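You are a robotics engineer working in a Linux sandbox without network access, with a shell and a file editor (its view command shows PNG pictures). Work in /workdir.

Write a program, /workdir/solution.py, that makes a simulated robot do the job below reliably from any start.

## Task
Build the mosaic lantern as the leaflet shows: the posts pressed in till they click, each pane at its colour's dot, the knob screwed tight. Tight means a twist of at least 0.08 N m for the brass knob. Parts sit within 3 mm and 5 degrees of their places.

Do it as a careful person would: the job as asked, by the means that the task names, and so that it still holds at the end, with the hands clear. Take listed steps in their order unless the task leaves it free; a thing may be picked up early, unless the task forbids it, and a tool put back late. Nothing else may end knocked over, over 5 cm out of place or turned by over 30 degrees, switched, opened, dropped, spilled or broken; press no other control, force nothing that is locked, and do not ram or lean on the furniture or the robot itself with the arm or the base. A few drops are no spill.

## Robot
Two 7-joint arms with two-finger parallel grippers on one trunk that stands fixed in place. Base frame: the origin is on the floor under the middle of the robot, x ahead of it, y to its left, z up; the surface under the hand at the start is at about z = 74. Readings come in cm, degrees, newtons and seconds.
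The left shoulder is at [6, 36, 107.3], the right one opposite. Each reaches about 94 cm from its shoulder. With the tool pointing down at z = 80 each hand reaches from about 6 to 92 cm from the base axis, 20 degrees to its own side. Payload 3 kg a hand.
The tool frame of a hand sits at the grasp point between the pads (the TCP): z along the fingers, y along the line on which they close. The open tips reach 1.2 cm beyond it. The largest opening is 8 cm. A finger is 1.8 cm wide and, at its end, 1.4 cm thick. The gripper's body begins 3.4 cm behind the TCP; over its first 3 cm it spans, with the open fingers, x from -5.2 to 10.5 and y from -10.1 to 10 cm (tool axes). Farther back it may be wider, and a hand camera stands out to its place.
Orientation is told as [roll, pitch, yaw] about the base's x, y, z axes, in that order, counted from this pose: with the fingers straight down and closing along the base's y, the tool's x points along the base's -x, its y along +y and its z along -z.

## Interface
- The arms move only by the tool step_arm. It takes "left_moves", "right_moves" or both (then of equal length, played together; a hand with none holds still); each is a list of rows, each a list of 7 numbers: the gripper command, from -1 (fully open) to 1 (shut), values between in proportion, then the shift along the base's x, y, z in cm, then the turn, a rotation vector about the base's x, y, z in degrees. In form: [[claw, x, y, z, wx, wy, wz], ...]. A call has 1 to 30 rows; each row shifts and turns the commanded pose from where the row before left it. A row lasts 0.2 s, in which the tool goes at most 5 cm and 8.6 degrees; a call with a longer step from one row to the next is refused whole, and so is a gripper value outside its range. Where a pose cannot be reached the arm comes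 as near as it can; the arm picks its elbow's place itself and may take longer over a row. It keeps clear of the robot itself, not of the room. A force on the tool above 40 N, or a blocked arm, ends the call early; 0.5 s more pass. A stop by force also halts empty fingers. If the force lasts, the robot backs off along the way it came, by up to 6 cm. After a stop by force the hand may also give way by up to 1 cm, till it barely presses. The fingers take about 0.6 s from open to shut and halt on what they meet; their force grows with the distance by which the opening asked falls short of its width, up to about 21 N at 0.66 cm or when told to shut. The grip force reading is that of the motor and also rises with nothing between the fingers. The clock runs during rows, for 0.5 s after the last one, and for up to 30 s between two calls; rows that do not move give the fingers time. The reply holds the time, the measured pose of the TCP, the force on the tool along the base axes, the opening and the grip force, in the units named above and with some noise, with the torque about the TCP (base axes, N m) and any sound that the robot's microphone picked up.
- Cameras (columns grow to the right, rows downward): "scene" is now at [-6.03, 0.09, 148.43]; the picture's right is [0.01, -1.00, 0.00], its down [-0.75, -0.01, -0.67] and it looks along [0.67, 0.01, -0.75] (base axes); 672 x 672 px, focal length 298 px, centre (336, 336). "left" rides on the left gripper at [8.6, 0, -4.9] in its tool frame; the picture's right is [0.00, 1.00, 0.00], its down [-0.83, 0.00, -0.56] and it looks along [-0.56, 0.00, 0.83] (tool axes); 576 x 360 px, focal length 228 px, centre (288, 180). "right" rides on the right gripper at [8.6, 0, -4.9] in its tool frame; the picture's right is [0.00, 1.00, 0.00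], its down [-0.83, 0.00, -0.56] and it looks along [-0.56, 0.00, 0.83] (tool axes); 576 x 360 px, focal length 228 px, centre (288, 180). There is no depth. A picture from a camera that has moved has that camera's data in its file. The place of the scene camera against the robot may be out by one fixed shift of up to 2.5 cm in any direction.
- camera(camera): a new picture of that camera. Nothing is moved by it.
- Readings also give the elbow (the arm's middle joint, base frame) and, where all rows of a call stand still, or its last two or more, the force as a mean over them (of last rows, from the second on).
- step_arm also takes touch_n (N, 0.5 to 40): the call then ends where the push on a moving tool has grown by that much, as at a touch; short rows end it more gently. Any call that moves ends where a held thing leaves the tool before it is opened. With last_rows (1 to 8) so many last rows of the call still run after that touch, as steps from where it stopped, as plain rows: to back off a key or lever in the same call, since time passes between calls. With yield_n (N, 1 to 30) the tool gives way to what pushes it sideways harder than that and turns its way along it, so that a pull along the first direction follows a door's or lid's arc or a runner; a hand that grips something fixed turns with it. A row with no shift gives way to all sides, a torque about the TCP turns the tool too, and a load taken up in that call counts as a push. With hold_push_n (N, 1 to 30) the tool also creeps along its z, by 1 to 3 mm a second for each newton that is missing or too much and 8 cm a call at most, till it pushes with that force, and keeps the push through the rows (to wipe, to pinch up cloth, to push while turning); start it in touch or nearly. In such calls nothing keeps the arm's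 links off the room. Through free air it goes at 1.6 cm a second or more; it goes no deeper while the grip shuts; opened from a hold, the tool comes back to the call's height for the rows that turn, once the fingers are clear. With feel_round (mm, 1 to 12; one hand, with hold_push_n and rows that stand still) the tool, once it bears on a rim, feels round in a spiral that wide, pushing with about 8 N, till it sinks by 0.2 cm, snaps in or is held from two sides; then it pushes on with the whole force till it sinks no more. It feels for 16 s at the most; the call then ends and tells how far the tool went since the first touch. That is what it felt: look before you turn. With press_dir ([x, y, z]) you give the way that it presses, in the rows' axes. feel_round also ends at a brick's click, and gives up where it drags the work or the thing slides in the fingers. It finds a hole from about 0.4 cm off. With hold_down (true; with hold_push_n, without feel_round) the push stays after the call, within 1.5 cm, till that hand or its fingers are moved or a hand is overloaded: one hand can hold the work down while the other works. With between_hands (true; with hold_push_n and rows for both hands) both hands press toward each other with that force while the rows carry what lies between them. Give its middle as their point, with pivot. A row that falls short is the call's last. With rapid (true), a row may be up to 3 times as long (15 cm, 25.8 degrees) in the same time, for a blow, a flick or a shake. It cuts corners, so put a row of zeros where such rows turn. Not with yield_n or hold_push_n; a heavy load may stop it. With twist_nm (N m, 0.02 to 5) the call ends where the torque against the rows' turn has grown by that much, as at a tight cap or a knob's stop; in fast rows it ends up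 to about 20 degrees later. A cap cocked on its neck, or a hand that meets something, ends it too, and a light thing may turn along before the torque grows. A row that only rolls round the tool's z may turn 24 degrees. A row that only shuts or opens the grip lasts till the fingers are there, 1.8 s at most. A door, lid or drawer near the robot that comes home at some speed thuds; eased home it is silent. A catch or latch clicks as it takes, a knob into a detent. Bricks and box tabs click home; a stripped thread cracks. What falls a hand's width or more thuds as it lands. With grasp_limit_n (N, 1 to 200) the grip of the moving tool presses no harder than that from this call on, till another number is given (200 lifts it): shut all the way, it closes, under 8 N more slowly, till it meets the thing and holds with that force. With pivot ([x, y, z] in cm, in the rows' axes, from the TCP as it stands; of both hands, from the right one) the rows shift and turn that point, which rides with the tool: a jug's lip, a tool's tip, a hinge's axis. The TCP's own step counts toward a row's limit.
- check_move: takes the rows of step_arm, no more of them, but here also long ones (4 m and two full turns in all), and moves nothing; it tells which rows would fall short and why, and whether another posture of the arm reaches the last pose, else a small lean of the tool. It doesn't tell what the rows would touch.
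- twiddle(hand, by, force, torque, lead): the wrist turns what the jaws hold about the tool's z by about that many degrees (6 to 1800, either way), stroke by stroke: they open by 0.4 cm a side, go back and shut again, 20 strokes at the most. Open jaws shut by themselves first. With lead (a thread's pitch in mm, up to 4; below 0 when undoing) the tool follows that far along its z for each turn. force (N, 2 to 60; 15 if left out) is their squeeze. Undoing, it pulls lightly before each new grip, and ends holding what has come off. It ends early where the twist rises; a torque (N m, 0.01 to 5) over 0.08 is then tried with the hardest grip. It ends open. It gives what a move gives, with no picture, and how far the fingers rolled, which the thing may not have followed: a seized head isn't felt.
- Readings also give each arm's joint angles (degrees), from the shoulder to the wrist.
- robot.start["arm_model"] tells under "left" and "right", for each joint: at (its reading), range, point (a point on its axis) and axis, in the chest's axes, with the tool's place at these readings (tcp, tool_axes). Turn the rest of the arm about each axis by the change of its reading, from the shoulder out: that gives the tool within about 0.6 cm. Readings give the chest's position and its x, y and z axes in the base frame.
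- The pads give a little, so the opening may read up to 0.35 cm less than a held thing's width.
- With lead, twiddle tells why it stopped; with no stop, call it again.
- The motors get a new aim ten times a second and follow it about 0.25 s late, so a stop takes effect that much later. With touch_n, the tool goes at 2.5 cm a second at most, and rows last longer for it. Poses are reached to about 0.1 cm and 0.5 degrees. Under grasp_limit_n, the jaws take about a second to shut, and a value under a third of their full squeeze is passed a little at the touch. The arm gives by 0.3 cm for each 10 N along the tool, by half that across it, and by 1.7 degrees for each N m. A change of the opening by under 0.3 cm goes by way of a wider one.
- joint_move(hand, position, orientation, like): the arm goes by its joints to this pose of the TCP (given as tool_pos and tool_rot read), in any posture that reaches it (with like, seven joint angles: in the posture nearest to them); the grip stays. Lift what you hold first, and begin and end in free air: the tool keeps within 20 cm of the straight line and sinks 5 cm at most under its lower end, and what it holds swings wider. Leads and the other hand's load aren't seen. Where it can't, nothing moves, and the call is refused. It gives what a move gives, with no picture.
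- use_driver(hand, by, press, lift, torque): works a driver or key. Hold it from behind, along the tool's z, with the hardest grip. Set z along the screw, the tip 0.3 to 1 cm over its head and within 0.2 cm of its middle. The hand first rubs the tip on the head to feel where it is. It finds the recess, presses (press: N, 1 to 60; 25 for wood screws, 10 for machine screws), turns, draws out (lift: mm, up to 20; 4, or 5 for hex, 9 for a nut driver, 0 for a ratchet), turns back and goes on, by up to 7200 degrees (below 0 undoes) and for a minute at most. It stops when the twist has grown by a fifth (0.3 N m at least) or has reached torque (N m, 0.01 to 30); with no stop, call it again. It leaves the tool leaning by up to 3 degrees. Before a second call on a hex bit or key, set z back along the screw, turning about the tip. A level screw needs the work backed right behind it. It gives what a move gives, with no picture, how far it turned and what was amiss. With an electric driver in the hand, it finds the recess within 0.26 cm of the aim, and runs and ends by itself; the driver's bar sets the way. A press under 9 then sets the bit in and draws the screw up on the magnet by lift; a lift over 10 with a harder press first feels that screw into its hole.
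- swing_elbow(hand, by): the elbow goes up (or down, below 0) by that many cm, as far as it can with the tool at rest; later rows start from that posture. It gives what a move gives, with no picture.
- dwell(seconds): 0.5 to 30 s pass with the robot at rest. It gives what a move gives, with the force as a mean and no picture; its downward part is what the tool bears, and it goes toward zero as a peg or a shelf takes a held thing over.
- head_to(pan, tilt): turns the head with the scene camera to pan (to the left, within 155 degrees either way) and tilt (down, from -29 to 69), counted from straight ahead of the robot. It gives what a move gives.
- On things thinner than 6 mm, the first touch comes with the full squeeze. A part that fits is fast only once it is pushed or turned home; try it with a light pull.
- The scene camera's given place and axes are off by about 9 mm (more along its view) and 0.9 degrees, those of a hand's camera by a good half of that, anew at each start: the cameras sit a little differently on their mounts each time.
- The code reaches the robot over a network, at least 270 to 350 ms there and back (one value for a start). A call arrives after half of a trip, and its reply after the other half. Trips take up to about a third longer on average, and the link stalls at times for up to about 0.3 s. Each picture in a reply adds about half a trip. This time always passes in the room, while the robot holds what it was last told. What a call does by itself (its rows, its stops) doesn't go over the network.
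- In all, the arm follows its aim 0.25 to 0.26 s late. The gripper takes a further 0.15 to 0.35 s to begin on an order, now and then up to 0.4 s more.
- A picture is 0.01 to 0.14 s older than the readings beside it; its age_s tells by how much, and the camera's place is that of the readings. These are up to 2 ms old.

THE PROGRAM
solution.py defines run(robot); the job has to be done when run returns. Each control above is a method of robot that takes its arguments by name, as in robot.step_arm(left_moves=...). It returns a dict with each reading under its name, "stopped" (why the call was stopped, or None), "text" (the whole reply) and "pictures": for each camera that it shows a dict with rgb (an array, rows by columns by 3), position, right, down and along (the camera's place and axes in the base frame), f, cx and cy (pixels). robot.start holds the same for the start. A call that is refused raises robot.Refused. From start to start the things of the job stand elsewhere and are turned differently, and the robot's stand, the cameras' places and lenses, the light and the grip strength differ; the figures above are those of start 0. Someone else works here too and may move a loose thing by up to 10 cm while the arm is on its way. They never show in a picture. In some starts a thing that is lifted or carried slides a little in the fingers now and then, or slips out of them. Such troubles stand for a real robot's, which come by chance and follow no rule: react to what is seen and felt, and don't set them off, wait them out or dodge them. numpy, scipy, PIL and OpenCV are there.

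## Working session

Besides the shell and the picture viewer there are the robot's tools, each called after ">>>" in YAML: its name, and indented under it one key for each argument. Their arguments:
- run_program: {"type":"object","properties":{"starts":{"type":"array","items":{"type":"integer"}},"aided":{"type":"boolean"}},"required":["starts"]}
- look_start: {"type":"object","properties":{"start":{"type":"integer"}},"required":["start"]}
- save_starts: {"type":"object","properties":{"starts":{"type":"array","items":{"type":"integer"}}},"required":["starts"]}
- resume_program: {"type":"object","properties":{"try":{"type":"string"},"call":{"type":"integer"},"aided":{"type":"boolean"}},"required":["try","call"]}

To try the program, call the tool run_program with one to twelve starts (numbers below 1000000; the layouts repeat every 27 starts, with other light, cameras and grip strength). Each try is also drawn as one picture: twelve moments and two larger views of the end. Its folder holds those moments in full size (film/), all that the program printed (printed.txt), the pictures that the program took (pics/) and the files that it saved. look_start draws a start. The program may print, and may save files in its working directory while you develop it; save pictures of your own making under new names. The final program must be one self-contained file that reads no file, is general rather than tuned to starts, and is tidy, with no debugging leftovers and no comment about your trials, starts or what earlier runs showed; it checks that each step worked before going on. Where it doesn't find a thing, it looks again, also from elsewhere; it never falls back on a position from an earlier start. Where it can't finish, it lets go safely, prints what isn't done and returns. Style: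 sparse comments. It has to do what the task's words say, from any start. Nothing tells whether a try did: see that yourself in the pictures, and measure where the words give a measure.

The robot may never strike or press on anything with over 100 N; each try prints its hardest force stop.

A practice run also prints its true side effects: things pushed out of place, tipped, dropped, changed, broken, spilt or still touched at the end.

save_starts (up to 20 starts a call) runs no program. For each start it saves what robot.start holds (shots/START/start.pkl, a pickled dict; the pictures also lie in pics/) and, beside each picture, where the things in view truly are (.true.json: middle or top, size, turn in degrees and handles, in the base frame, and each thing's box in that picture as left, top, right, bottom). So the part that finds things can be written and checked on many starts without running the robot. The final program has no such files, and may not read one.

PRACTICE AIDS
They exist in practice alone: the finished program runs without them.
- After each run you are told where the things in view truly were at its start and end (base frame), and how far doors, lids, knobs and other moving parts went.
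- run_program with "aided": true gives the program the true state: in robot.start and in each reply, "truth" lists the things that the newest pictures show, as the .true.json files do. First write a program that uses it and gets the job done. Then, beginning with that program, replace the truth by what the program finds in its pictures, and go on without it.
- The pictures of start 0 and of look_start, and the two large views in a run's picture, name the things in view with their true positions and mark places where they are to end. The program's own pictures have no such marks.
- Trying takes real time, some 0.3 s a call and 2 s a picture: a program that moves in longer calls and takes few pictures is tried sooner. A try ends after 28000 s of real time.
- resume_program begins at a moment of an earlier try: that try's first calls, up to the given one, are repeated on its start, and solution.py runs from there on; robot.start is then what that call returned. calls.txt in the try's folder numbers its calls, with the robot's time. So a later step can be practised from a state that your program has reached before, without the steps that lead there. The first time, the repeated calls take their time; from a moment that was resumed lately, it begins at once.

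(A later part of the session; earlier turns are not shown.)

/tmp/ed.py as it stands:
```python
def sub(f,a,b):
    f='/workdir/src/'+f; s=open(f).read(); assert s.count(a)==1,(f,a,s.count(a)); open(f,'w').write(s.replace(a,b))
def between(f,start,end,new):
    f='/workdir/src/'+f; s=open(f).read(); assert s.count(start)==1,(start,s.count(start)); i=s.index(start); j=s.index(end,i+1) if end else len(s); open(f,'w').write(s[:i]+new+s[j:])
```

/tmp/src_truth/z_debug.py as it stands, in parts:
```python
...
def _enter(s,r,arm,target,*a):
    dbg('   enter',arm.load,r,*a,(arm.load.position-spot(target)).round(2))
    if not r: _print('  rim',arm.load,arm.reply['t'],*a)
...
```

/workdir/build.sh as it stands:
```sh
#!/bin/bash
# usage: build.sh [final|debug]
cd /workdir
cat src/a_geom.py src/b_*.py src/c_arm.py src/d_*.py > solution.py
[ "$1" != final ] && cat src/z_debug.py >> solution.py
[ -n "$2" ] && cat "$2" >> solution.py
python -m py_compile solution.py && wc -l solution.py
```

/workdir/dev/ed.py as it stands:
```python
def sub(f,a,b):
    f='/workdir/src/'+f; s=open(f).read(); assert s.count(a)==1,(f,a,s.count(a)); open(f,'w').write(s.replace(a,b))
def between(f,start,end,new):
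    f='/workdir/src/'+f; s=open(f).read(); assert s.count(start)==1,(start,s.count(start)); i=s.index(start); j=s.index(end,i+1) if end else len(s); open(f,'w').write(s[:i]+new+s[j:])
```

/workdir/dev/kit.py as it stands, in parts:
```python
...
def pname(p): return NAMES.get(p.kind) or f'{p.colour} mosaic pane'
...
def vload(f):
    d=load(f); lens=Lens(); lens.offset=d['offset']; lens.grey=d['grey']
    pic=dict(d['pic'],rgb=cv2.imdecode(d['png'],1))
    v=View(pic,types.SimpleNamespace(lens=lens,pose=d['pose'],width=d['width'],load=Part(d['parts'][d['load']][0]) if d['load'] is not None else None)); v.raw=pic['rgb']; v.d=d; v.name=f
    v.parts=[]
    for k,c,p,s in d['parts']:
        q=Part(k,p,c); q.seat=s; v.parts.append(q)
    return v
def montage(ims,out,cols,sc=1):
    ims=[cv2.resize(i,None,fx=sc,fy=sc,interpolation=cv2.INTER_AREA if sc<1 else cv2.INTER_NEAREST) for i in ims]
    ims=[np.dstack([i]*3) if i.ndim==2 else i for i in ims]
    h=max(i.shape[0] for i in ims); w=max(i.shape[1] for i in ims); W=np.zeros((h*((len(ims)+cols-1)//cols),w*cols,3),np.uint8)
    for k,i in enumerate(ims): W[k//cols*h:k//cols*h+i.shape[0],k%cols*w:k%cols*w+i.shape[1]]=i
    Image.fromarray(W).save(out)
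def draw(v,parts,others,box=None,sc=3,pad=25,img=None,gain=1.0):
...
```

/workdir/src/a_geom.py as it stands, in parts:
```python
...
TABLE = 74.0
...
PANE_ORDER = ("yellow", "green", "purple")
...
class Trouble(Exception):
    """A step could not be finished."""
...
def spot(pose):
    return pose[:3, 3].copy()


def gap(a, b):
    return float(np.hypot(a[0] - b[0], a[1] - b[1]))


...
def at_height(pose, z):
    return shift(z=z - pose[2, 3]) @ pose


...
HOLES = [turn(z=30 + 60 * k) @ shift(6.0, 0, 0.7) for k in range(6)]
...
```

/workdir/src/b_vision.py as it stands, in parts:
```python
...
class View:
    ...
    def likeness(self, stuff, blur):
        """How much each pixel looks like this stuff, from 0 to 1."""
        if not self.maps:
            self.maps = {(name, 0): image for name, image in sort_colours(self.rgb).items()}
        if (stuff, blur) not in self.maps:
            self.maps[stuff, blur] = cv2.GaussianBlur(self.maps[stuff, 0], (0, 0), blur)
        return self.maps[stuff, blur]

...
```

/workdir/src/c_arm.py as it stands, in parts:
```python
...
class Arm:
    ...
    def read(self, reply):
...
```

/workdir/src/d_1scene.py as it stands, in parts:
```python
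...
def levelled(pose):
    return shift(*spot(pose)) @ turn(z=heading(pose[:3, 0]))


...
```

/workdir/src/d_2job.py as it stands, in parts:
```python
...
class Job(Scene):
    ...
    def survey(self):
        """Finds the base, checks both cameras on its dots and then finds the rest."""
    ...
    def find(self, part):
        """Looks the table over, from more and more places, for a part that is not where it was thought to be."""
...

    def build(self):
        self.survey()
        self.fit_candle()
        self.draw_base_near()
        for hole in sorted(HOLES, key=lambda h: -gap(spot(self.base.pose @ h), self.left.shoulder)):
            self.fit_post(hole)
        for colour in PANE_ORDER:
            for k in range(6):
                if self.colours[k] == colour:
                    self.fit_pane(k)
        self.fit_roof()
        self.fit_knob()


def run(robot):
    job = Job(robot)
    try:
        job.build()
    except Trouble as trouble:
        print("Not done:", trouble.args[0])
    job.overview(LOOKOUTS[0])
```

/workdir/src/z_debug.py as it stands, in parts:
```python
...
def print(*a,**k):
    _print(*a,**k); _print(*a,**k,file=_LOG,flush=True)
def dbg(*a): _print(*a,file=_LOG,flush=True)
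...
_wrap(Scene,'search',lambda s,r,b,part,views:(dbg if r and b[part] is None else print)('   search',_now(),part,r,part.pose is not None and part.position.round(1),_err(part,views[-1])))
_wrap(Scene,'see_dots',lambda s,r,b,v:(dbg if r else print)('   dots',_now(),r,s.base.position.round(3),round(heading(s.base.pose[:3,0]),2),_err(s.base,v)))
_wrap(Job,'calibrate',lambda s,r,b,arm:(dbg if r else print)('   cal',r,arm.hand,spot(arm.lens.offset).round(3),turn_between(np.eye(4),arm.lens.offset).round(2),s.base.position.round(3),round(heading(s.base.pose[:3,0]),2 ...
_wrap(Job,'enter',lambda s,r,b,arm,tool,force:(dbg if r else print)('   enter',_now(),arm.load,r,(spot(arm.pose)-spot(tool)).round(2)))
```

```bash
cd /workdir && cut -c1-220 runs/021_start11/log.txt | tail -26 | head -20; echo; grep -E "see .* pane|enter|held" runs/021_start10/log.txt | grep -v "settle\|enter<" | cut -c1-120 | tail -62; tail -32 runs/021_start10/log.txt | cut -c1-260
```

```text
54.6 l travel<calibrate<survey p[72.63, -4.76, 89.11] r[0.2, -0.1, -141.6] F[-0.6, 0.9, -0.2] w7.98 j4 56.9 j7 -99.2 
   PIC 12 calibrate
   cal True left [0.511 0.204 0.167] [ 0.03 -0.46 -0.16] [74.724 -5.942 74.   ] 52.9
   search 54.6 holder True [67.4 15.8 74. ] 
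   search 54.6 rack True [82.9 15.8 74. ] 
   search 54.6 roof True [ 76.6 -28.3  74. ] ERR [0.03 0.06 0.05] tilt 0.0/0
   search 54.6 candle True [58.2  2.4 74. ] ERR [-0.01  0.11  0.  ] tilt 0.0/0
   search 54.6 knob True [ 59.9 -17.2  74. ] ERR [0.07 0.09 0.05] tilt 0.0/0
72.8 l travel<use<reach_for<take p[48.02, 41.96, 104.03] r[-0.3, 0.2, 0.2] F[-0.7, 0.2, -0.3] w7.98 j4 143.6 j7 -14.6 
76.6 r travel<reach_for<take<fit_candle p[58.06, 2.49, 97.61] r[-0.2, 0.3, 45.0] F[-0.7, 0.1, -0.7] w8.0 j4 101.4 j7 3.7 
79.7 r reach_for<take<fit_candle p[58.36, 2.55, 83.73] r[-0.2, -0.1, 45.0] F[-0.1, 0.0, 0.5] w5.99 j4 103.1 j7 8.5 
   PIC 13 reach_for
   see 79.7 candle True q0.70 [-0.01  0.11  0.  ] lean 0.0 ERR [0.   0.01 0.  ] tilt 0.0/0
81.4 r reach_for<take<fit_candle p[58.29, 2.49, 80.88] r[0.2, 0.2, 45.0] F[-0.4, 0.2, 0.4] w5.99 j4 102.4 j7 9.0 
84.0 r reach_for<take<fit_candle p[58.15, 2.38, 77.58] r[-0.2, 0.0, 45.0] F[0.3, -0.8, -0.6] w5.99 j4 101.8 j7 10.3 
85.3 r settle<reach_for<take<fit_candle p[58.22, 2.49, 77.51] r[-0.2, 0.0, 45.0] F[0.6, 0.5, -0.8] w5.99 j4 101.4 j7 10.3 
86.8 r jaws<take<fit_candle p[58.22, 2.49, 77.52] r[-0.2, 0.0, 45.0] F[-0.6, 0.5, -0.5] w3.7 j4 101.5 j7 10.3 
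88.5 r take<fit_candle p[58.27, 2.45, 79.86] r[-0.2, 0.0, 45.0] F[0.0, -0.8, 0.0] w3.7 j4 102.4 j7 9.5 
90.8 r travel<inspect<insert<fit_candle p[58.04, 2.31, 96.25] r[-0.4, -0.4, 45.0] F[-0.3, -1.1, 0.8] w0.04 j4 102.9 j7 4.0 stopped in row 7 (right hand): the held thing left the tool; the commanded pose is now the measur
Not done: the candle slipped out of the fingers

   held 282.7 post True q0.72 [-0.    0.01  0.  ] ERR [ 0.05  0.04 -0.02] tilt 0.3/0
   enter 295.6 post True [-0.02  0.04  0.01]
   held 315.6 post True q0.74 [0. 0. 0.] ERR [ 0.04 -0.03 -0.  ] tilt 0.1/0
   enter 330.3 post True [-0.05 -0.01 -0.02]
   see 336.4 yellow pane True q0.77 [ 0.11  0.24 -0.  ] lean 2.0 ERR [ 0.1  -0.07 -0.  ] tilt 2.0/2
   held 349.0 yellow pane True q0.76 [-0.1  -0.01  0.  ] ERR [ 0.05 -0.05 -0.01] tilt 0.2/0
   enter 361.1 yellow pane True [ 0.01 -0.08  0.02]
   see 367.2 yellow pane True q0.78 [-0.  0.  0.] lean 0.1 ERR [-0.07  0.03 -0.  ] tilt 0.1/0
   see 372.4 yellow pane True q0.67 [-0.04  0.1   0.  ] lean 1.6 ERR [ 0.01 -0.05 -0.  ] tilt 1.6/2
   held 386.4 yellow pane True q0.85 [-0.09 -0.03  0.  ] ERR [-0.04 -0.05  0.03] tilt 0.2/0
   enter 404.9 yellow pane True [0.09 0.07 0.  ]
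   see 411.4 yellow pane True q0.82 [-0.  0.  0.] lean 0.1 ERR [-0.06  0.01 -0.  ] tilt 0.1/0
   see 411.4 yellow pane True q0.79 [ 0. -0.  0.] lean 0.4 ERR [-0.04 -0.02 -0.  ] tilt 0.4/0
   see 415.9 green pane True q0.90 [0.09 0.13 0.  ] lean 2.1 ERR [-0.06 -0.06 -0.  ] tilt 2.1/2
   held 429.5 green pane True q0.88 [0.   0.02 0.  ] ERR [-0.04  0.04  0.  ] tilt 0.4/0
   enter 443.7 green pane True [-0.01 -0.05 -0.02]
   see 449.0 green pane True q0.62 [ 0.02 -0.    0.  ] lean 1.7 ERR [ 0.02 -0.02 -0.  ] tilt 1.7/2
   see 449.0 yellow pane True q0.67 [ 0. -0.  0.] lean 0.2 ERR [-0.05 -0.05 -0.  ] tilt 0.2/0
   see 449.0 yellow pane True q0.49 [ 0. -0.  0.] lean 0.4 ERR [-0.06 -0.03 -0.  ] tilt 0.4/0
   see 454.7 green pane True q0.80 [-0.2   0.08  0.  ] lean 2.2 ERR [ 0.19 -0.07 -0.  ] tilt 2.2/2
   held 468.4 green pane True q0.88 [-0.17 -0.01  0.  ] ERR [ 0.03 -0.05 -0.02] tilt 0.0/0
   enter 483.2 green pane True [0.09 0.04 0.01]
   see 489.6 green pane True q0.64 [ 0.02 -0.    0.  ] lean 1.9 ERR [ 0.06 -0.01 -0.  ] tilt 1.9/2
   see 489.6 yellow pane True q0.75 [-0.  0.  0.] lean 0.1 ERR [-0.03 -0.07 -0.  ] tilt 0.1/0
   see 489.6 yellow pane True q0.52 [ 0.   -0.01  0.  ] lean 0.6 ERR [-0.   -0.02 -0.  ] tilt 0.6/0
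   see 489.6 green pane True q0.67 [ 0. -0.  0.] lean 0.2 ERR [-0.03 -0.04 -0.  ] tilt 0.2/0
   see 505.4 green pane True q0.64 [ 0.03 -0.    0.  ] lean 2.8 ERR [ 0.03 -0.05 -0.01] tilt 2.8/3
   see 505.4 yellow pane True q0.74 [-0.  0.  0.] lean 0.1 ERR [-0.06 -0.06 -0.  ] tilt 0.1/0
   see 505.4 yellow pane True q0.50 [ 0.   -0.01  0.  ] lean 0.7 ERR [-0.02 -0.03 -0.  ] tilt 0.7/0
   see 505.4 green pane True q0.64 [ 0. -0.  0.] lean 0.2 ERR [-0.06 -0.04 -0.  ] tilt 0.2/0
   see 519.8 green pane True q0.75 [0. 0. 0.] lean 0.0 ERR [0.04 0.06 0.  ] tilt 0.0/0
   see 519.8 yellow pane True q0.73 [-0.  0.  0.] lean 0.1 ERR [-0.05 -0.05 -0.  ] tilt 0.1/0
   see 519.8 yellow pane True q0.51 [ 0.01 -0.01  0.  ] lean 0.8 ERR [-0.01 -0.01 -0.  ] tilt 0.8/0
   see 519.8 green pane True q0.66 [ 0. -0.  0.] lean 0.1 ERR [-0.05 -0.04 -0.  ] tilt 0.1/0
   see 525.6 purple pane True q0.93 [-0.06  0.17  0.  ] lean 2.4 ERR [ 0.06 -0.08 -0.  ] tilt 2.4/2
   held 536.9 purple pane True q0.92 [-0.11 -0.01  0.  ] ERR [-0.07  0.04 -0.04] tilt 0.1/0
   enter 556.5 purple pane True [-0.03 -0.07  0.  ]
   see 562.9 green pane True q0.84 [ 0. -0.  0.] lean 0.2 ERR [ 0.07 -0.01 -0.  ] tilt 0.2/0
   see 562.9 yellow pane True q0.85 [ 0. -0.  0.] lean 0.1 ERR [-0.08 -0.   -0.  ] tilt 0.1/0
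   see 562.9 purple pane True q0.91 [0. 0. 0.] lean 0.2 ERR [-0.    0.07 -0.  ] tilt 0.2/0
   see 562.9 yellow pane True q0.54 [ 0.   -0.01  0.  ] lean 0.5 ERR [-0.04  0.01 -0.  ] tilt 0.5/0
   see 562.9 green pane True q0.64 [ 0.01 -0.    0.  ] lean 0.6 ERR [-0.04  0.02 -0.  ] tilt 0.6/0
   see 568.0 purple pane True q0.93 [-0.14  0.18  0.  ] lean 2.0 ERR [ 0.16 -0.07  0.  ] tilt 2.0/2
   held 579.0 purple pane True q0.91 [-0.12 -0.03  0.  ] ERR [ 0.02 -0.03  0.05] tilt 0.3/0
   held 582.1 purple pane True q0.92 [-0.02  0.03  0.  ] ERR [-0.   -0.05  0.01] tilt 0.1/0
   held 585.1 purple pane True q0.92 [ 0.03 -0.01  0.  ] ERR [-0.02 -0.04  0.02] tilt 0.1/0
   enter 600.8 purple pane True [ 0.09 -0.    0.01]
   see 607.2 green pane True q0.83 [ 0. -0.  0.] lean 0.3 ERR [ 0.1  -0.06 -0.  ] tilt 0.3/0
   see 607.2 yellow pane True q0.84 [-0.  0.  0.] lean 0.2 ERR [ 0.02  0.01 -0.  ] tilt 0.2/0
   see 607.2 purple pane True q0.92 [0. 0. 0.] lean 0.3 ERR [ 0.04  0.03 -0.  ] tilt 0.3/0
   see 607.2 purple pane True q0.84 [-0.02 -0.04  0.  ] lean 4.0 ERR [ 0.03 -0.06 -0.01] tilt 4.0/4
   see 607.2 yellow pane True q0.52 [ 0. -0.  0.] lean 0.0 ERR [-0.05 -0.03  0.  ] tilt 0.0/0
   see 607.2 green pane True q0.73 [ 0. -0.  0.] lean 0.4 ERR [-0.02 -0.03 -0.  ] tilt 0.4/0
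   see 624.0 green pane True q0.82 [ 0. -0.  0.] lean 0.2 ERR [ 0.1  -0.06 -0.  ] tilt 0.2/0
   see 624.0 yellow pane True q0.86 [-0.  0.  0.] lean 0.2 ERR [ 0.02  0.01 -0.  ] tilt 0.2/0
   see 624.0 purple pane True q0.92 [0. 0. 0.] lean 0.3 ERR [ 0.04  0.03 -0.  ] tilt 0.3/0
   see 624.0 purple pane True q0.91 [0. 0. 0.] lean 0.1 ERR [-0.05 -0.03 -0.  ] tilt 0.1/0
   see 624.0 yellow pane True q0.48 [ 0. -0.  0.] lean 0.1 ERR [-0.04 -0.04 -0.  ] tilt 0.1/0
   see 624.0 green pane True q0.67 [ 0. -0.  0.] lean 0.3 ERR [-0.03 -0.03 -0.  ] tilt 0.3/0
   held 645.1 roof True q0.76 [-0.01  0.02 -0.08] ERR [ 0.03 -0.01 -0.03] tilt 0.1/0
   enter 661.2 roof True [-0.05 -0.06 -0.12]
   held 683.7 knob True q0.59 [0.04 0.01 0.  ] ERR [0.08 0.02 0.03] tilt 1.0/1
662.6 r jaws<let_go<fit_roof p[68.07, 3.9, 89.04] r[0.0, -5.1, 30.8] F[0.5, -0.1, 0.2] w4.92 j4 83.5 j7 12.8 
664.3 r fit_roof p[68.03, 3.85, 95.9] r[0.0, -5.1, 30.8] F[-0.6, -0.2, -0.2] w4.92 j4 82.0 j7 11.4 
   PIC 54 fit_roof
   see 664.3 roof True q0.87 [-0.01 -0.04 -0.14] lean 1.0 ERR [-0.05  0.05 -0.14] tilt 1.0/0
668.0 r travel<reach_for<take<fit_knob p[57.58, -17.33, 97.88] r[0.1, 0.0, 30.1] F[-0.2, -0.4, -0.7] w4.92 j4 124.8 j7 -7.5 
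671.1 r reach_for<take<fit_knob p[57.78, -17.34, 81.48] r[-0.1, -0.1, 30.0] F[0.9, 0.2, 0.6] w4.52 j4 126.4 j7 1.4 
   PIC 55 reach_for
   see 671.1 knob True q0.67 [ 0.04 -0.04  0.  ] lean 0.0 ERR [-0.02  0.01  0.05] tilt 0.0/0
672.9 r reach_for<take<fit_knob p[57.51, -17.45, 78.58] r[-0.1, 0.1, 29.9] F[-0.8, 0.4, -0.2] w4.52 j4 125.8 j7 4.0 
675.2 r reach_for<take<fit_knob p[57.55, -17.44, 75.53] r[-0.1, 0.0, 29.9] F[0.1, -0.5, -0.3] w4.52 j4 124.3 j7 5.3 
676.4 r settle<reach_for<take<fit_knob p[57.62, -17.41, 75.6] r[-0.1, 0.0, 29.9] F[0.3, -0.2, -0.3] w4.52 j4 124.2 j7 5.3 
677.8 r jaws<take<fit_knob p[57.61, -17.41, 75.58] r[-0.1, 0.1, 29.9] F[-0.1, -0.8, 0.2] w2.37 j4 124.2 j7 5.3 
679.5 r take<fit_knob p[57.66, -17.33, 78.05] r[-0.1, 0.1, 29.9] F[-0.4, -0.4, -0.1] w2.37 j4 125.3 j7 4.1 
683.7 r travel<fit_knob p[68.16, 3.96, 97.66] r[0.9, 0.3, 29.8] F[0.6, -0.2, -0.3] w2.37 j4 73.0 j7 10.5 
   PIC 56 fit_knob
   held 683.7 knob True q0.59 [0.04 0.01 0.  ] ERR [0.08 0.02 0.03] tilt 1.0/1
   see 683.7 roof True q0.84 [-0.06  0.01  0.  ] lean 1.0 ERR [-0.    0.01 -0.14] tilt 1.0/0
687.7 r fit_knob p[68.0, 3.73, 92.69] r[0.2, 0.1, 30.3] F[-0.2, 0.5, -0.8] w2.37 j4 76.5 j7 11.6 
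689.0 r settle<fit_knob p[68.11, 3.96, 92.71] r[0.2, 0.1, 30.3] F[0.3, 0.0, -1.4] w2.37 j4 75.8 j7 11.6 
691.7 r fit_knob p[68.1, 3.97, 91.98] r[0.1, 0.0, 30.3] F[-0.3, 0.3, 0.8] w2.37 j4 76.2 j7 11.8 stopped in row 9 (right hand): TOUCH
755.8 r fit_knob p[68.16, 3.94, 91.78] r[0.4, 0.4, -70.0] F[0.1, 0.2, 0.0] w3.81 j4 77.3 j7 100.2 fingers rolled: 1000.0 strokes: 7
818.7 r fit_knob p[68.1, 3.92, 91.55] r[0.1, -0.2, -70.3] F[0.3, 0.0, -0.4] w3.81 j4 76.9 j7 99.9 fingers rolled: 900.0 strokes: 6
855.1 r fit_knob p[68.12, 3.92, 91.49] r[-0.5, -0.2, 82.1] F[0.5, 0.6, -0.6] w3.82 j4 77.2 j7 -42.1 fingers rolled: 235.0 strokes: 4 stopped: the twist at the wrist rose to the torque asked for
857.3 r fit_knob p[68.15, 3.92, 95.5] r[-0.5, -0.2, 82.1] F[-0.5, -1.0, 0.2] w5.05 j4 75.6 j7 -42.6 
   PIC 57 fit_knob
   see 857.3 knob True q0.67 [0.   0.   0.16] lean 0.0 ERR [ 0.08 -0.03  0.02] tilt 0.0/0
858.9 r overview p[68.09, 3.86, 97.41] r[-0.4, -0.2, 82.1] F[-1.0, 0.5, -1.5] w5.05 j4 74.8 j7 -42.8 
862.3 r travel<overview p[57.97, -18.97, 104.26] r[0.1, -0.3, 0.0] F[0.9, -0.8, -1.0] w8.01 j4 121.2 j7 18.3 
   PIC 58 overview
863.8 l overview p[48.13, 42.13, 103.7] r[-0.2, -0.2, 0.1] F[-0.8, -0.6, -0.7] w1.75 j4 144.1 j7 -8.1 
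866.2 l travel<overview p[57.93, 18.97, 104.15] r[0.1, 0.1, 0.0] F[0.4, -0.3, 0.3] w8.0 j4 121.1 j7 18.5 
   PIC 59 overview
```

```bash
cd /workdir && python - <<'E'
exec(open('/workdir/dev/ed.py').read())
between('d_2job.py','    def build(self):','def run(robot)','''    def attempt(self, step, *arguments):
        for _ in range(5):
            try:
                return step(*arguments)
            except Dropped as dropped:
                part = dropped.args[1]
                print(dropped.args[0])
                part.pose = at_height(levelled(part.pose), TABLE)
                self.find(part)
        raise Trouble(f"the {part} keeps slipping")

    def build(self):
        self.survey()
        self.attempt(self.fit_candle)
        self.attempt(self.draw_base_near)
        for hole in sorted(HOLES, key=lambda h: -gap(spot(self.base.pose @ h), self.left.shoulder)):
            self.attempt(self.fit_post, hole)
        for colour in PANE_ORDER:
            for k in range(6):
                if self.colours[k] == colour:
                    self.attempt(self.fit_pane, k)
        self.attempt(self.fit_roof)
        self.attempt(self.fit_knob)


''')
sub('z_debug.py',"lambda s,r,b,v:(dbg if r else print)('   dots'","lambda s,r,b,v:dbg('   dots'")
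sub('z_debug.py',"(dbg if r else print)('   enter'","dbg('   enter'")
E
./build.sh debug
```

```text
1281 solution.py
```

>>> run_program:
  starts: [11,12,13,14,15,16,17,18]
  aided: true

```text
start 11: the program ran to its end; ended at 703 s after 355 calls; force stops 0; side effects: wl pane green is still touched; picture: runs/022_start11/film.png
truly, at the start (base frame, cm): lantern base middle [74.7, -5.9, 74.9], turned -97.0 degrees; pillar candle middle [58.2, 2.5, 77.3], turned 58.0 degrees; lantern roof middle [76.6, -28.2, 77.2], turned -70.0 degrees; yellow mosaic pane middle [82.9, 21.3, 79.4], turned 0.0 degrees; green mosaic pane middle [82.9, 24.9, 79.4], turned 0.0 degrees; purple mosaic pane middle [82.9, 17.7, 79.4], turned 0.0 degrees; yellow mosaic pane middle [82.9, 10.5, 79.4], turned 0.0 degrees; green mosaic pane middle [82.9, 6.9, 79.4], turned 0.0 degrees; purple mosaic pane middle [82.9, 14.1, 79.4], turned 0.0 degrees; brass knob middle [60.0, -17.1, 75.3], turned 172.0 degrees; brass post middle [65.6, 21.2, 79.8], turned -98.0 degrees; brass post middle [64.9, 16.2, 79.8], turned -98.0 degrees; brass post middle [64.3, 11.3, 79.8], turned -98.0 degrees; brass post middle [70.6, 20.5, 79.8], turned -98.0 degrees; brass post middle [69.9, 15.6, 79.8], turned -98.0 degrees; brass post middle [69.2, 10.6, 79.8], turned -98.0 degrees
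truly, at the end (base frame, cm): lantern base middle [65.3, -1.9, 74.9], turned -96.0 degrees; pillar candle middle [65.2, -1.8, 77.9], turned 50.0 degrees; lantern roof middle [76.6, -28.2, 77.2], turned -70.0 degrees; yellow mosaic pane middle [67.3, -6.6, 79.6], turned 25.0 degrees; green mosaic pane middle [58.0, 19.0, 100.5], turned 0.0 degrees; purple mosaic pane middle [83.0, 17.5, 79.4], turned 0.0 degrees; yellow mosaic pane middle [63.1, 2.8, 79.6], turned 24.0 degrees; green mosaic pane middle [60.1, -1.3, 79.6], turned -95.0 degrees; purple mosaic pane middle [83.0, 13.9, 79.4], turned 0.0 degrees; brass knob middle [60.0, -17.1, 75.3], turned 172.0 degrees; brass post middle [70.1, -5.4, 79.9], turned -96.0 degrees; brass post middle [70.7, 0.6, 79.9], turned -95.0 degrees; brass post middle [64.6, -7.8, 79.9], turned -111.0 degrees; brass post middle [65.9, 4.1, 79.9], turned -96.0 degrees; brass post middle [59.8, -4.3, 79.9], turned -96.0 degrees; brass post middle [60.4, 1.6, 79.9], turned -126.0 degrees
   held 514.2 green pane True q0.62 [ 0.   -0.02  0.45] ERR [0.16 0.02 0.44] tilt 0.1/0
Not done: the green pane does not go in

start 12: the program ran to its end; ended at 392 s after 199 calls; force stops 0; side effects: wl pane yellow is still touched; picture: runs/022_start12/film.png
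truly, at the start (base frame, cm): lantern base middle [75.2, -6.9, 74.9], turned -98.0 degrees; pillar candle middle [55.3, 5.9, 77.3], turned 168.0 degrees; lantern roof middle [75.8, -27.8, 77.2], turned -64.0 degrees; yellow mosaic pane middle [82.9, 21.3, 79.4], turned 0.0 degrees; green mosaic pane middle [82.9, 24.9, 79.4], turned 0.0 degrees; purple mosaic pane middle [82.9, 17.7, 79.4], turned 0.0 degrees; yellow mosaic pane middle [82.9, 10.5, 79.4], turned 0.0 degrees; green mosaic pane middle [82.9, 6.9, 79.4], turned 0.0 degrees; purple mosaic pane middle [82.9, 14.1, 79.4], turned 0.0 degrees; brass knob middle [59.3, -20.3, 75.3], turned -115.0 degrees; brass post middle [63.8, 19.4, 79.8], turned -94.0 degrees; brass post middle [63.4, 14.4, 79.8], turned -94.0 degrees; brass post middle [63.1, 9.5, 79.8], turned -94.0 degrees; brass post middle [68.8, 19.1, 79.8], turned -94.0 degrees; brass post middle [68.4, 14.1, 79.8], turned -94.0 degrees; brass post middle [68.0, 9.1, 79.8], turned -94.0 degrees
truly, at the end (base frame, cm): lantern base middle [63.9, -3.0, 74.9], turned -97.0 degrees; pillar candle middle [63.9, -3.0, 77.9], turned 162.0 degrees; lantern roof middle [75.8, -27.8, 77.2], turned -64.0 degrees; yellow mosaic pane middle [82.9, 21.3, 79.4], turned 0.0 degrees; green mosaic pane middle [82.9, 24.9, 79.4], turned 0.0 degrees; purple mosaic pane middle [82.9, 17.7, 79.4], turned 0.0 degrees; yellow mosaic pane middle [57.1, 19.1, 100.5], turned 0.0 degrees; green mosaic pane middle [82.9, 6.9, 79.4], turned 0.0 degrees; purple mosaic pane middle [82.9, 14.1, 79.4], turned 0.0 degrees; brass knob middle [59.3, -20.3, 75.3], turned -115.0 degrees; brass post middle [68.7, -6.6, 79.9], turned -97.0 degrees; brass post middle [69.5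, -0.7, 79.9], turned -97.0 degrees; brass post middle [63.2, -8.9, 79.9], turned -112.0 degrees; brass post middle [64.7, 3.0, 79.9], turned -97.0 degrees; brass post middle [58.4, -5.3, 79.9], turned -97.0 degrees; brass post middle [59.1, 0.6, 79.9], turned -67.0 degrees
!!STOP 90.3 travel<inspect<insert<fit_candle stopped in row 8 (right hand): the held thing left the tool; the commanded pose is now the measured one
the candle slipped out of the fingers
   search 97.6 candle True [56.9  4.5 74. ] ERR [0.05 0.1  0.  ] tilt 0.0/0
   held 365.3 yellow pane True q0.90 [-0.    0.04  0.5 ] ERR [0.07 0.09 0.5 ] tilt 0.2/0
   held 383.7 yellow pane True q0.90 [0.  0.  0.5] ERR [0.03 0.05 1.06] tilt 0.3/0
Not done: the yellow pane cannot be brought to its place

start 13: the program ran to its end; ended at 882 s after 361 calls; force stops 0; side effects: none; picture: runs/022_start13/film.png
truly, at the start (base frame, cm): lantern base middle [76.7, -0.8, 74.9], turned -92.0 degrees; pillar candle middle [60.9, -6.6, 77.3], turned 11.0 degrees; lantern roof middle [79.4, -18.4, 77.2], turned -90.0 degrees; yellow mosaic pane middle [82.9, 28.4, 79.4], turned 0.0 degrees; green mosaic pane middle [82.9, 32.0, 79.4], turned 0.0 degrees; purple mosaic pane middle [82.9, 24.8, 79.4], turned 0.0 degrees; yellow mosaic pane middle [82.9, 17.6, 79.4], turned 0.0 degrees; green mosaic pane middle [82.9, 14.0, 79.4], turned 0.0 degrees; purple mosaic pane middle [82.9, 21.2, 79.4], turned 0.0 degrees; brass knob middle [57.4, -22.3, 75.3], turned -7.0 degrees; brass post middle [62.6, 27.1, 79.8], turned -89.0 degrees; brass post middle [62.6, 22.1, 79.8], turned -89.0 degrees; brass post middle [62.7, 17.1, 79.8], turned -89.0 degrees; brass post middle [67.6, 27.2, 79.8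], turned -89.0 degrees; brass post middle [67.6, 22.2, 79.8], turned -89.0 degrees; brass post middle [67.7, 17.2, 79.8], turned -89.0 degrees
truly, at the end (base frame, cm): lantern base middle [68.3, 3.3, 74.9], turned -90.0 degrees; lantern roof middle [68.3, 3.3, 87.4], turned -87.0 degrees; yellow mosaic pane middle [70.9, -1.2, 79.6], turned 31.0 degrees; green mosaic pane middle [63.1, 3.2, 79.6], turned -90.0 degrees; purple mosaic pane middle [65.7, -1.3, 79.6], turned -29.0 degrees; yellow mosaic pane middle [65.7, 7.7, 79.6], turned 30.0 degrees; brass knob middle [68.3, 3.3, 91.2], turned -1.0 degrees; brass post middle [68.4, -2.7, 79.9], turned -105.0 degrees; brass post middle [68.3, 9.3, 79.9], turned -90.0 degrees; brass post middle [63.2, 0.2, 79.9], turned -89.0 degrees; brass post middle [63.1, 6.2, 79.9], turned -89.0 degrees; post holder middle [65.1, 22.1, 74.9], turned -89.0 degrees; pane holder middle [82.9, 23.4, 74.9], turned -90.0 degrees; lithium cell middle [68.9, -43.2, 75.9], turned -90.0 degrees; lithium cell middle [68.9, -47.4, 75.9], turned 90.0 degrees; cell holder middle [68.9, -47.4, 74.7], turned -90.0 degrees
   see 80.4 candle False q0.00 [0. 0. 0.] lean 0.0 ERR [-9.33 -2.47  0.  ] tilt 0.0/0
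   search 89.2 candle True [ 56. -15.  74.] ERR [0.01 0.03 0.  ] tilt 0.0/0
   search 650.0 base True [68.3  3.3 74. ] ERR [0.   0.03 0.  ] tilt 0.0/0

start 14: the program ran to its end; ended at 544 s after 254 calls; force stops 0; side effects: none; picture: runs/022_start14/film.png
truly, at the start (base frame, cm): lantern base middle [76.7, 3.7, 74.9], turned -78.0 degrees; pillar candle middle [59.5, 11.8, 77.3], turned -44.0 degrees; lantern roof middle [79.4, -11.3, 77.2], turned -90.0 degrees; yellow mosaic pane middle [82.9, 35.4, 79.4], turned 0.0 degrees; green mosaic pane middle [82.9, 39.0, 79.4], turned 0.0 degrees; purple mosaic pane middle [82.9, 31.8, 79.4], turned 0.0 degrees; yellow mosaic pane middle [82.9, 24.6, 79.4], turned 0.0 degrees; green mosaic pane middle [82.9, 21.0, 79.4], turned 0.0 degrees; purple mosaic pane middle [82.9, 28.2, 79.4], turned 0.0 degrees; brass knob middle [56.0, -12.9, 75.3], turned -170.0 degrees; brass post middle [63.0, 35.9, 79.8], turned -90.0 degrees; brass post middle [63.0, 30.9, 79.8], turned -90.0 degrees; brass post middle [63.0, 25.9, 79.8], turned -90.0 degrees; brass post middle [68.0, 35.9, 79.8], turned -90.0 degrees; brass post middle [68.0, 30.9, 79.8], turned -90.0 degrees; brass post middle [68.0, 25.9, 79.8], turned -90.0 degrees
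truly, at the end (base frame, cm): lantern base middle [68.3, 4.1, 74.9], turned -79.0 degrees; pillar candle middle [68.2, 4.0, 77.9], turned -45.0 degrees; lantern roof middle [79.4, -11.3, 77.2], turned -90.0 degrees; yellow mosaic pane middle [71.7, 0.2, 79.6], turned 42.0 degrees; green mosaic pane middle [63.2, 3.1, 79.6], turned -79.0 degrees; purple mosaic pane middle [82.9, 31.8, 79.4], turned 0.0 degrees; yellow mosaic pane middle [64.8, 8.0, 79.6], turned 41.0 degrees; green mosaic pane middle [73.3, 5.2, 79.6], turned -78.0 degrees; purple mosaic pane middle [82.9, 28.6, 79.4], turned 0.0 degrees; brass knob middle [56.0, -12.9, 75.3], turned -170.0 degrees; brass post middle [73.9, 2.2, 79.9], turned -94.0 degrees; brass post middle [69.4, -1.8, 79.9], turned -78.0 degrees; brass post middle [72.7, 8.1, 79.9], turned -109.0 degrees; brass post middle [63.8, 0.1, 79.9], turned -94.0 degrees; brass post middle [67.1, 10.0, 79.9], turned -78.0 degrees; brass post middle [62.6, 6.0, 79.9], turned -94.0 degrees
   see 534.3 green pane False q0.25 [0. 0. 0.] lean 0.0 ERR [-0.02  0.06  0.  ] tilt 0.0/0
Not done: a green pane does not stand in its slot

start 15: the program ran to its end; ended at 934 s after 383 calls; force stops 0; side effects: none; picture: runs/022_start15/film.png
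truly, at the start (base frame, cm): lantern base middle [76.4, -1.5, 74.9], turned -96.0 degrees; pillar candle middle [65.8, 8.2, 77.3], turned 70.0 degrees; lantern roof middle [79.4, -18.4, 77.2], turned -90.0 degrees; yellow mosaic pane middle [83.9, 28.3, 79.4], turned 0.0 degrees; green mosaic pane middle [83.9, 31.9, 79.4], turned 0.0 degrees; purple mosaic pane middle [83.9, 24.7, 79.4], turned 0.0 degrees; yellow mosaic pane middle [83.9, 17.5, 79.4], turned 0.0 degrees; green mosaic pane middle [83.8, 13.9, 79.4], turned 0.0 degrees; purple mosaic pane middle [83.9, 21.1, 79.4], turned 0.0 degrees; brass knob middle [62.1, -23.7, 75.3], turned -97.0 degrees; brass post middle [62.0, 24.8, 79.8], turned -52.0 degrees; brass post middle [65.0, 20.8, 79.8], turned -52.0 degrees; brass post middle [68.1, 16.9, 79.8], turned -52.0 degrees; brass post middle [65.9, 27.9, 79.8], turned -52.0 degrees; brass post middle [69.0, 23.9, 79.8], turned -52.0 degrees; brass post middle [72.0, 19.9, 79.8], turned -52.0 degrees
truly, at the end (base frame, cm): lantern base middle [68.1, 3.1, 74.9], turned -96.0 degrees; lantern roof middle [68.1, 3.2, 87.4], turned -95.0 degrees; yellow mosaic pane middle [70.2, -1.7, 79.6], turned 24.0 degrees; purple mosaic pane middle [65.0, -1.0, 79.6], turned -36.0 degrees; yellow mosaic pane middle [66.1, 7.9, 79.6], turned 23.0 degrees; green mosaic pane middle [62.9, 3.7, 79.6], turned -96.0 degrees; brass knob middle [68.1, 3.2, 91.2], turned -87.0 degrees; brass post middle [73.0, -0.4, 79.9], turned -66.0 degrees; brass post middle [67.4, -2.8, 79.9], turned -81.0 degrees; brass post middle [62.6, 0.7, 79.9], turned -82.0 degrees; brass post middle [68.8, 9.1, 79.9], turned -51.0 degrees; brass post middle [63.3, 6.7, 79.9], turned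 -67.0 degrees; post holder middle [67.0, 22.4, 74.9], turned -52.0 degrees; lithium cell middle [68.9, -43.2, 75.9], turned -90.0 degrees; pane holder middle [83.9, 22.9, 74.9], turned -90.0 degrees; lithium cell middle [68.9, -47.4, 75.9], turned 90.0 degrees
   held 367.2 yellow pane True q0.84 [ 0.   -0.02 -1.  ] ERR [0.12 0.04 0.25] tilt 0.4/0

start 16: the program ran to its end; ended at 593 s after 285 calls; force stops 0; side effects: wl pane green is still touched; picture: runs/022_start16/film.png
truly, at the start (base frame, cm): lantern base middle [76.4, 1.6, 74.9], turned -90.0 degrees; pillar candle middle [59.2, -6.1, 77.3], turned 86.0 degrees; lantern roof middle [79.9, -22.0, 77.2], turned -121.0 degrees; yellow mosaic pane middle [78.6, 29.7, 79.4], turned 20.0 degrees; green mosaic pane middle [77.3, 33.0, 79.4], turned 20.0 degrees; purple mosaic pane middle [79.8, 26.3, 79.4], turned 20.0 degrees; yellow mosaic pane middle [82.4, 19.5, 79.4], turned 20.0 degrees; green mosaic pane middle [83.6, 16.2, 79.4], turned 20.0 degrees; purple mosaic pane middle [81.1, 22.9, 79.4], turned 20.0 degrees; brass knob middle [66.8, -10.6, 75.3], turned 64.0 degrees; brass post middle [65.1, 22.4, 79.8], turned -125.0 degrees; brass post middle [62.2, 18.3, 79.8], turned -125.0 degrees; brass post middle [59.3, 14.2, 79.8], turned -125.0 degrees; brass post middle [69.2, 19.5, 79.8], turned -125.0 degrees; brass post middle [66.3, 15.4, 79.8], turned -125.0 degrees; brass post middle [63.4, 11.3, 79.8], turned -125.0 degrees
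truly, at the end (base frame, cm): lantern base middle [65.4, -0.8, 74.9], turned -82.0 degrees; pillar candle middle [65.3, -0.8, 77.9], turned 90.0 degrees; lantern roof middle [79.9, -22.0, 77.2], turned -121.0 degrees; yellow mosaic pane middle [68.6, -4.9, 79.6], turned 38.0 degrees; green mosaic pane middle [77.2, 33.4, 79.4], turned 21.0 degrees; purple mosaic pane middle [79.7, 26.8, 79.4], turned 20.0 degrees; yellow mosaic pane middle [62.1, 3.3, 79.6], turned 38.0 degrees; green mosaic pane middle [56.8, 19.0, 100.7], turned 0.0 degrees; purple mosaic pane middle [80.9, 23.5, 79.4], turned 20.0 degrees; brass knob middle [66.0, -18.1, 75.3], turned 65.0 degrees; brass post middle [70.1, 2.9, 79.9], turned -126.0 degrees; brass post middle [66.3, -6.7, 79.9], turned -112.0 degrees; brass post middle [71.0, -3.0, 79.9], turned -156.0 degrees; brass post middle [59.8, 1.4, 79.9], turned -126.0 degrees; brass post middle [64.5, 5.1, 79.9], turned -156.0 degrees; brass post middle [60.7, -4.5, 79.9], turned -111.0 degrees
   held 483.9 green pane True q0.88 [-0.   -0.04 -0.58] ERR [-0.4   0.05 -0.58] tilt 0.1/0
Not done: the green pane does not go in

start 17: the program ran to its end; ended at 754 s after 372 calls; force stops 0; side effects: wl roof is still touched; picture: runs/022_start17/film.png
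truly, at the start (base frame, cm): lantern base middle [76.6, 0.7, 74.9], turned -90.0 degrees; pillar candle middle [69.4, -17.9, 77.3], turned -14.0 degrees; lantern roof middle [84.9, -23.6, 77.2], turned -48.0 degrees; yellow mosaic pane middle [82.9, 28.4, 79.4], turned 0.0 degrees; green mosaic pane middle [82.9, 32.0, 79.4], turned 0.0 degrees; purple mosaic pane middle [82.9, 24.8, 79.4], turned 0.0 degrees; yellow mosaic pane middle [82.9, 17.6, 79.4], turned 0.0 degrees; green mosaic pane middle [82.9, 14.0, 79.4], turned 0.0 degrees; purple mosaic pane middle [82.9, 21.2, 79.4], turned 0.0 degrees; brass knob middle [62.3, -12.3, 75.3], turned -79.0 degrees; brass post middle [65.1, 25.1, 79.8], turned -94.0 degrees; brass post middle [64.8, 20.1, 79.8], turned -94.0 degrees; brass post middle [64.5, 15.1, 79.8], turned -94.0 degrees; brass post middle [70.1, 24.8, 79.8], turned -94.0 degrees; brass post middle [69.8, 19.8, 79.8], turned -94.0 degrees; brass post middle [69.5, 14.8, 79.8], turned -94.0 degrees
truly, at the end (base frame, cm): lantern base middle [67.7, 2.9, 74.9], turned -91.0 degrees; pillar candle middle [67.6, 2.9, 77.9], turned -12.0 degrees; lantern roof middle [57.5, -19.0, 102.2], turned -76.0 degrees; yellow mosaic pane middle [70.1, -1.7, 79.6], turned 29.0 degrees; green mosaic pane middle [62.5, 3.0, 79.6], turned -91.0 degrees; purple mosaic pane middle [64.9, -1.5, 79.6], turned -31.0 degrees; yellow mosaic pane middle [65.2, 7.5, 79.6], turned 29.0 degrees; green mosaic pane middle [72.9, 2.7, 79.6], turned -91.0 degrees; purple mosaic pane middle [70.4, 7.3, 79.6], turned -31.0 degrees; brass knob middle [62.3, -12.3, 75.3], turned -79.0 degrees; brass post middle [72.8, -0.2, 79.9], turned -91.0 degrees; brass post middle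 [72.9, 5.8, 79.9], turned -91.0 degrees; brass post middle [67.5, -3.1, 79.9], turned -106.0 degrees; brass post middle [67.8, 8.9, 79.9], turned -91.0 degrees; brass post middle [62.4, 0.0, 79.9], turned -92.0 degrees; brass post middle [62.6, 6.0, 79.9], turned -91.0 degrees
   search 717.5 base True [67.6  2.9 74. ] ERR [0.07 0.03 0.  ] tilt 0.0/0
   search 740.5 base True [67.6  3.  74. ] ERR [ 0.07 -0.05  0.  ] tilt 0.0/0
Not done: the base cannot be measured

start 18: the program ran to its end; ended at 716 s after 337 calls; force stops 0; side effects: wl roof is still touched; picture: runs/022_start18/film.png
truly, at the start (base frame, cm): lantern base middle [76.4, 8.7, 74.9], turned -90.0 degrees; pillar candle middle [64.8, -0.8, 77.3], turned 45.0 degrees; lantern roof middle [72.4, -19.5, 77.2], turned -37.0 degrees; yellow mosaic pane middle [82.9, 35.4, 79.4], turned 0.0 degrees; green mosaic pane middle [82.9, 39.0, 79.4], turned 0.0 degrees; purple mosaic pane middle [82.9, 31.8, 79.4], turned 0.0 degrees; yellow mosaic pane middle [82.9, 24.6, 79.4], turned 0.0 degrees; green mosaic pane middle [82.9, 21.0, 79.4], turned 0.0 degrees; purple mosaic pane middle [82.9, 28.2, 79.4], turned 0.0 degrees; brass knob middle [59.2, -2.7, 75.3], turned -115.0 degrees; brass post middle [67.0, 35.5, 79.8], turned -112.0 degrees; brass post middle [65.1, 30.8, 79.8], turned -112.0 degrees; brass post middle [63.2, 26.2, 79.8], turned -112.0 degrees; brass post middle [71.6, 33.6, 79.8], turned -112.0 degrees; brass post middle [69.7, 28.9, 79.8], turned -112.0 degrees; brass post middle [67.8, 24.3, 79.8], turned -112.0 degrees
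truly, at the end (base frame, cm): lantern base middle [62.7, 11.6, 74.9], turned -91.0 degrees; pillar candle middle [62.7, 11.6, 77.9], turned 46.0 degrees; lantern roof middle [58.0, -19.0, 102.4], turned -76.0 degrees; yellow mosaic pane middle [65.2, 7.1, 79.6], turned 29.0 degrees; green mosaic pane middle [57.5, 11.7, 79.6], turned -90.0 degrees; purple mosaic pane middle [60.1, 7.2, 79.6], turned -31.0 degrees; yellow mosaic pane middle [60.3, 16.1, 79.6], turned 29.0 degrees; green mosaic pane middle [67.9, 11.5, 79.6], turned -91.0 degrees; purple mosaic pane middle [65.4, 16.0, 79.6], turned -31.0 degrees; brass knob middle [59.2, -2.7, 75.3], turned -115.0 degrees; brass post middle [62.6, 5.6, 79.9], turned -121.0 degrees; brass post middle [68.0, 14.5, 79.9], turned -121.0 degrees; brass post middle [67.9, 8.5, 79.9], turned -151.0 degrees; brass post middle [57.6, 14.7, 79.9], turned -136.0 degrees; brass post middle [57.5, 8.7, 79.9], turned 178.0 degrees; brass post middle [62.9, 17.6, 79.9], turned -106.0 degrees
   search 678.5 base True [62.6 11.8 74. ] ERR [ 0.14 -0.17  0.  ] tilt 0.0/0
   search 702.5 base True [62.6 11.7 74. ] ERR [ 0.14 -0.14  0.  ] tilt 0.0/0
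Not done: the base cannot be measured
```

```bash
cd /workdir && for s in 11 12 16; do grep -B1 "held .* pane" runs/022_start$s/log.txt | grep -v "^--" | tail -12 | paste - - | cut -c1-140; done; python dev/t_held2.py pane 022;
```

```text
   PIC 36 inspect	   held 459.2 green pane True q0.51 [-0.05  0.04  0.  ] ERR [-0.14  0.07  0.01] tilt 0.1/0
   PIC 40 inspect	   held 514.2 green pane True q0.62 [ 0.   -0.02  0.45] ERR [0.16 0.02 0.44] tilt 0.1/0
   PIC 41 inspect	   held 547.3 green pane True q0.62 [ 0.07 -0.    0.  ] ERR [ 0.18 -0.04  0.42] tilt 0.1/0
   PIC 42 inspect	   held 591.8 green pane True q0.61 [-0.    0.01  0.  ] ERR [0.24 0.   0.44] tilt 0.4/1
   PIC 43 inspect	   held 623.9 green pane True q0.61 [ 0.02 -0.01  0.  ] ERR [0.18 0.05 0.46] tilt 0.0/1
   PIC 44 inspect	   held 660.6 green pane True q0.62 [-0.01  0.01  0.  ] ERR [ 0.26 -0.01  0.45] tilt 0.3/0
   PIC 33 inspect	   held 365.3 yellow pane True q0.90 [-0.    0.04  0.5 ] ERR [0.07 0.09 0.5 ] tilt 0.2/0
   PIC 34 inspect	   held 383.7 yellow pane True q0.90 [0.  0.  0.5] ERR [0.03 0.05 1.06] tilt 0.3/0
   PIC 34 inspect	   held 440.1 yellow pane True q0.80 [-0.04 -0.07  0.  ] ERR [-0.04 -0.02 -0.04] tilt 0.2/0
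   PIC 37 inspect	   held 483.9 green pane True q0.88 [-0.   -0.04 -0.58] ERR [-0.4   0.05 -0.58] tilt 0.1/0
   PIC 38 inspect	   held 503.9 green pane True q0.89 [-0.03 -0.03  0.  ] ERR [-0.44 -0.03 -0.52] tilt 0.2/0
   PIC 39 inspect	   held 524.6 green pane True q0.89 [0.01 0.01 0.  ] ERR [-0.36 -0.03 -0.53] tilt 0.1/0
   PIC 40 inspect	   held 546.1 green pane True q0.89 [-0.04  0.    0.  ] ERR [-0.38 -0.03 -0.61] tilt 0.2/0
   PIC 41 inspect	   held 566.2 green pane True q0.89 [0.03 0.01 0.  ] ERR [-0.33 -0.08 -0.59] tilt 0.3/0
pane 46 mean [-0.031  0.007 -0.     0.788  0.044  1.   ] sd [0.148 0.045 0.263 0.126 0.007 0.   ] 
 max [0.406 0.101 0.64  0.945 0.056 1.   ] minmatch [0.506 0.52  0.557 0.584 0.593 0.605] n>.25 13
[(0.64, '022_start12/v034_inspect'), (0.63, '022_start16/v041_inspect'), (0.58, '022_start12/v033_inspect'), (0.57, '022_start16/v037_inspect'), (0.55, '022_start16/v039_inspect'), (0.55, '022_start16/v040_inspect'), (0.48, '022_start16/v038_inspect'), (0.41, '022_start11/v043_inspect')]
```

```bash
cd /workdir && cat > /tmp/t.py <<'E'
exec(open('/workdir/dev/kit.py').read())
ims=[]
for f in ['022_start11/v040','022_start12/v033','022_start16/v037']:
    v=vload(f'runs/{f}_inspect.pkl'); p=v.parts[v.d['load']]; others=[q for q in v.parts if q is not p]
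    t=min((t for t in v.d['truth'] if t['name']==pname(p)),key=lambda t:np.linalg.norm(t['centre']-p.middle)); print(t['centre'],p.middle, v.d['hold'][:3,3])
    ims+=[draw(v,[p],others,(90,170),4),draw(v,[p],others,(90,170),4,img=v.likeness(p.stuff,1))]
montage(ims,'/tmp/a.png',6,.7)
E
python /tmp/t.py
```

```text
[73.5, 1.0, 94.7] [73.478  1.163 94.687] [0.649 0.    8.278]
[64.7, -2.8, 94.8] [64.656 -2.868 94.802] [2.098 0.    8.215]
[73.2, 2.6, 94.6] [73.123  2.199 94.604] [2.206 0.    8.205]
```

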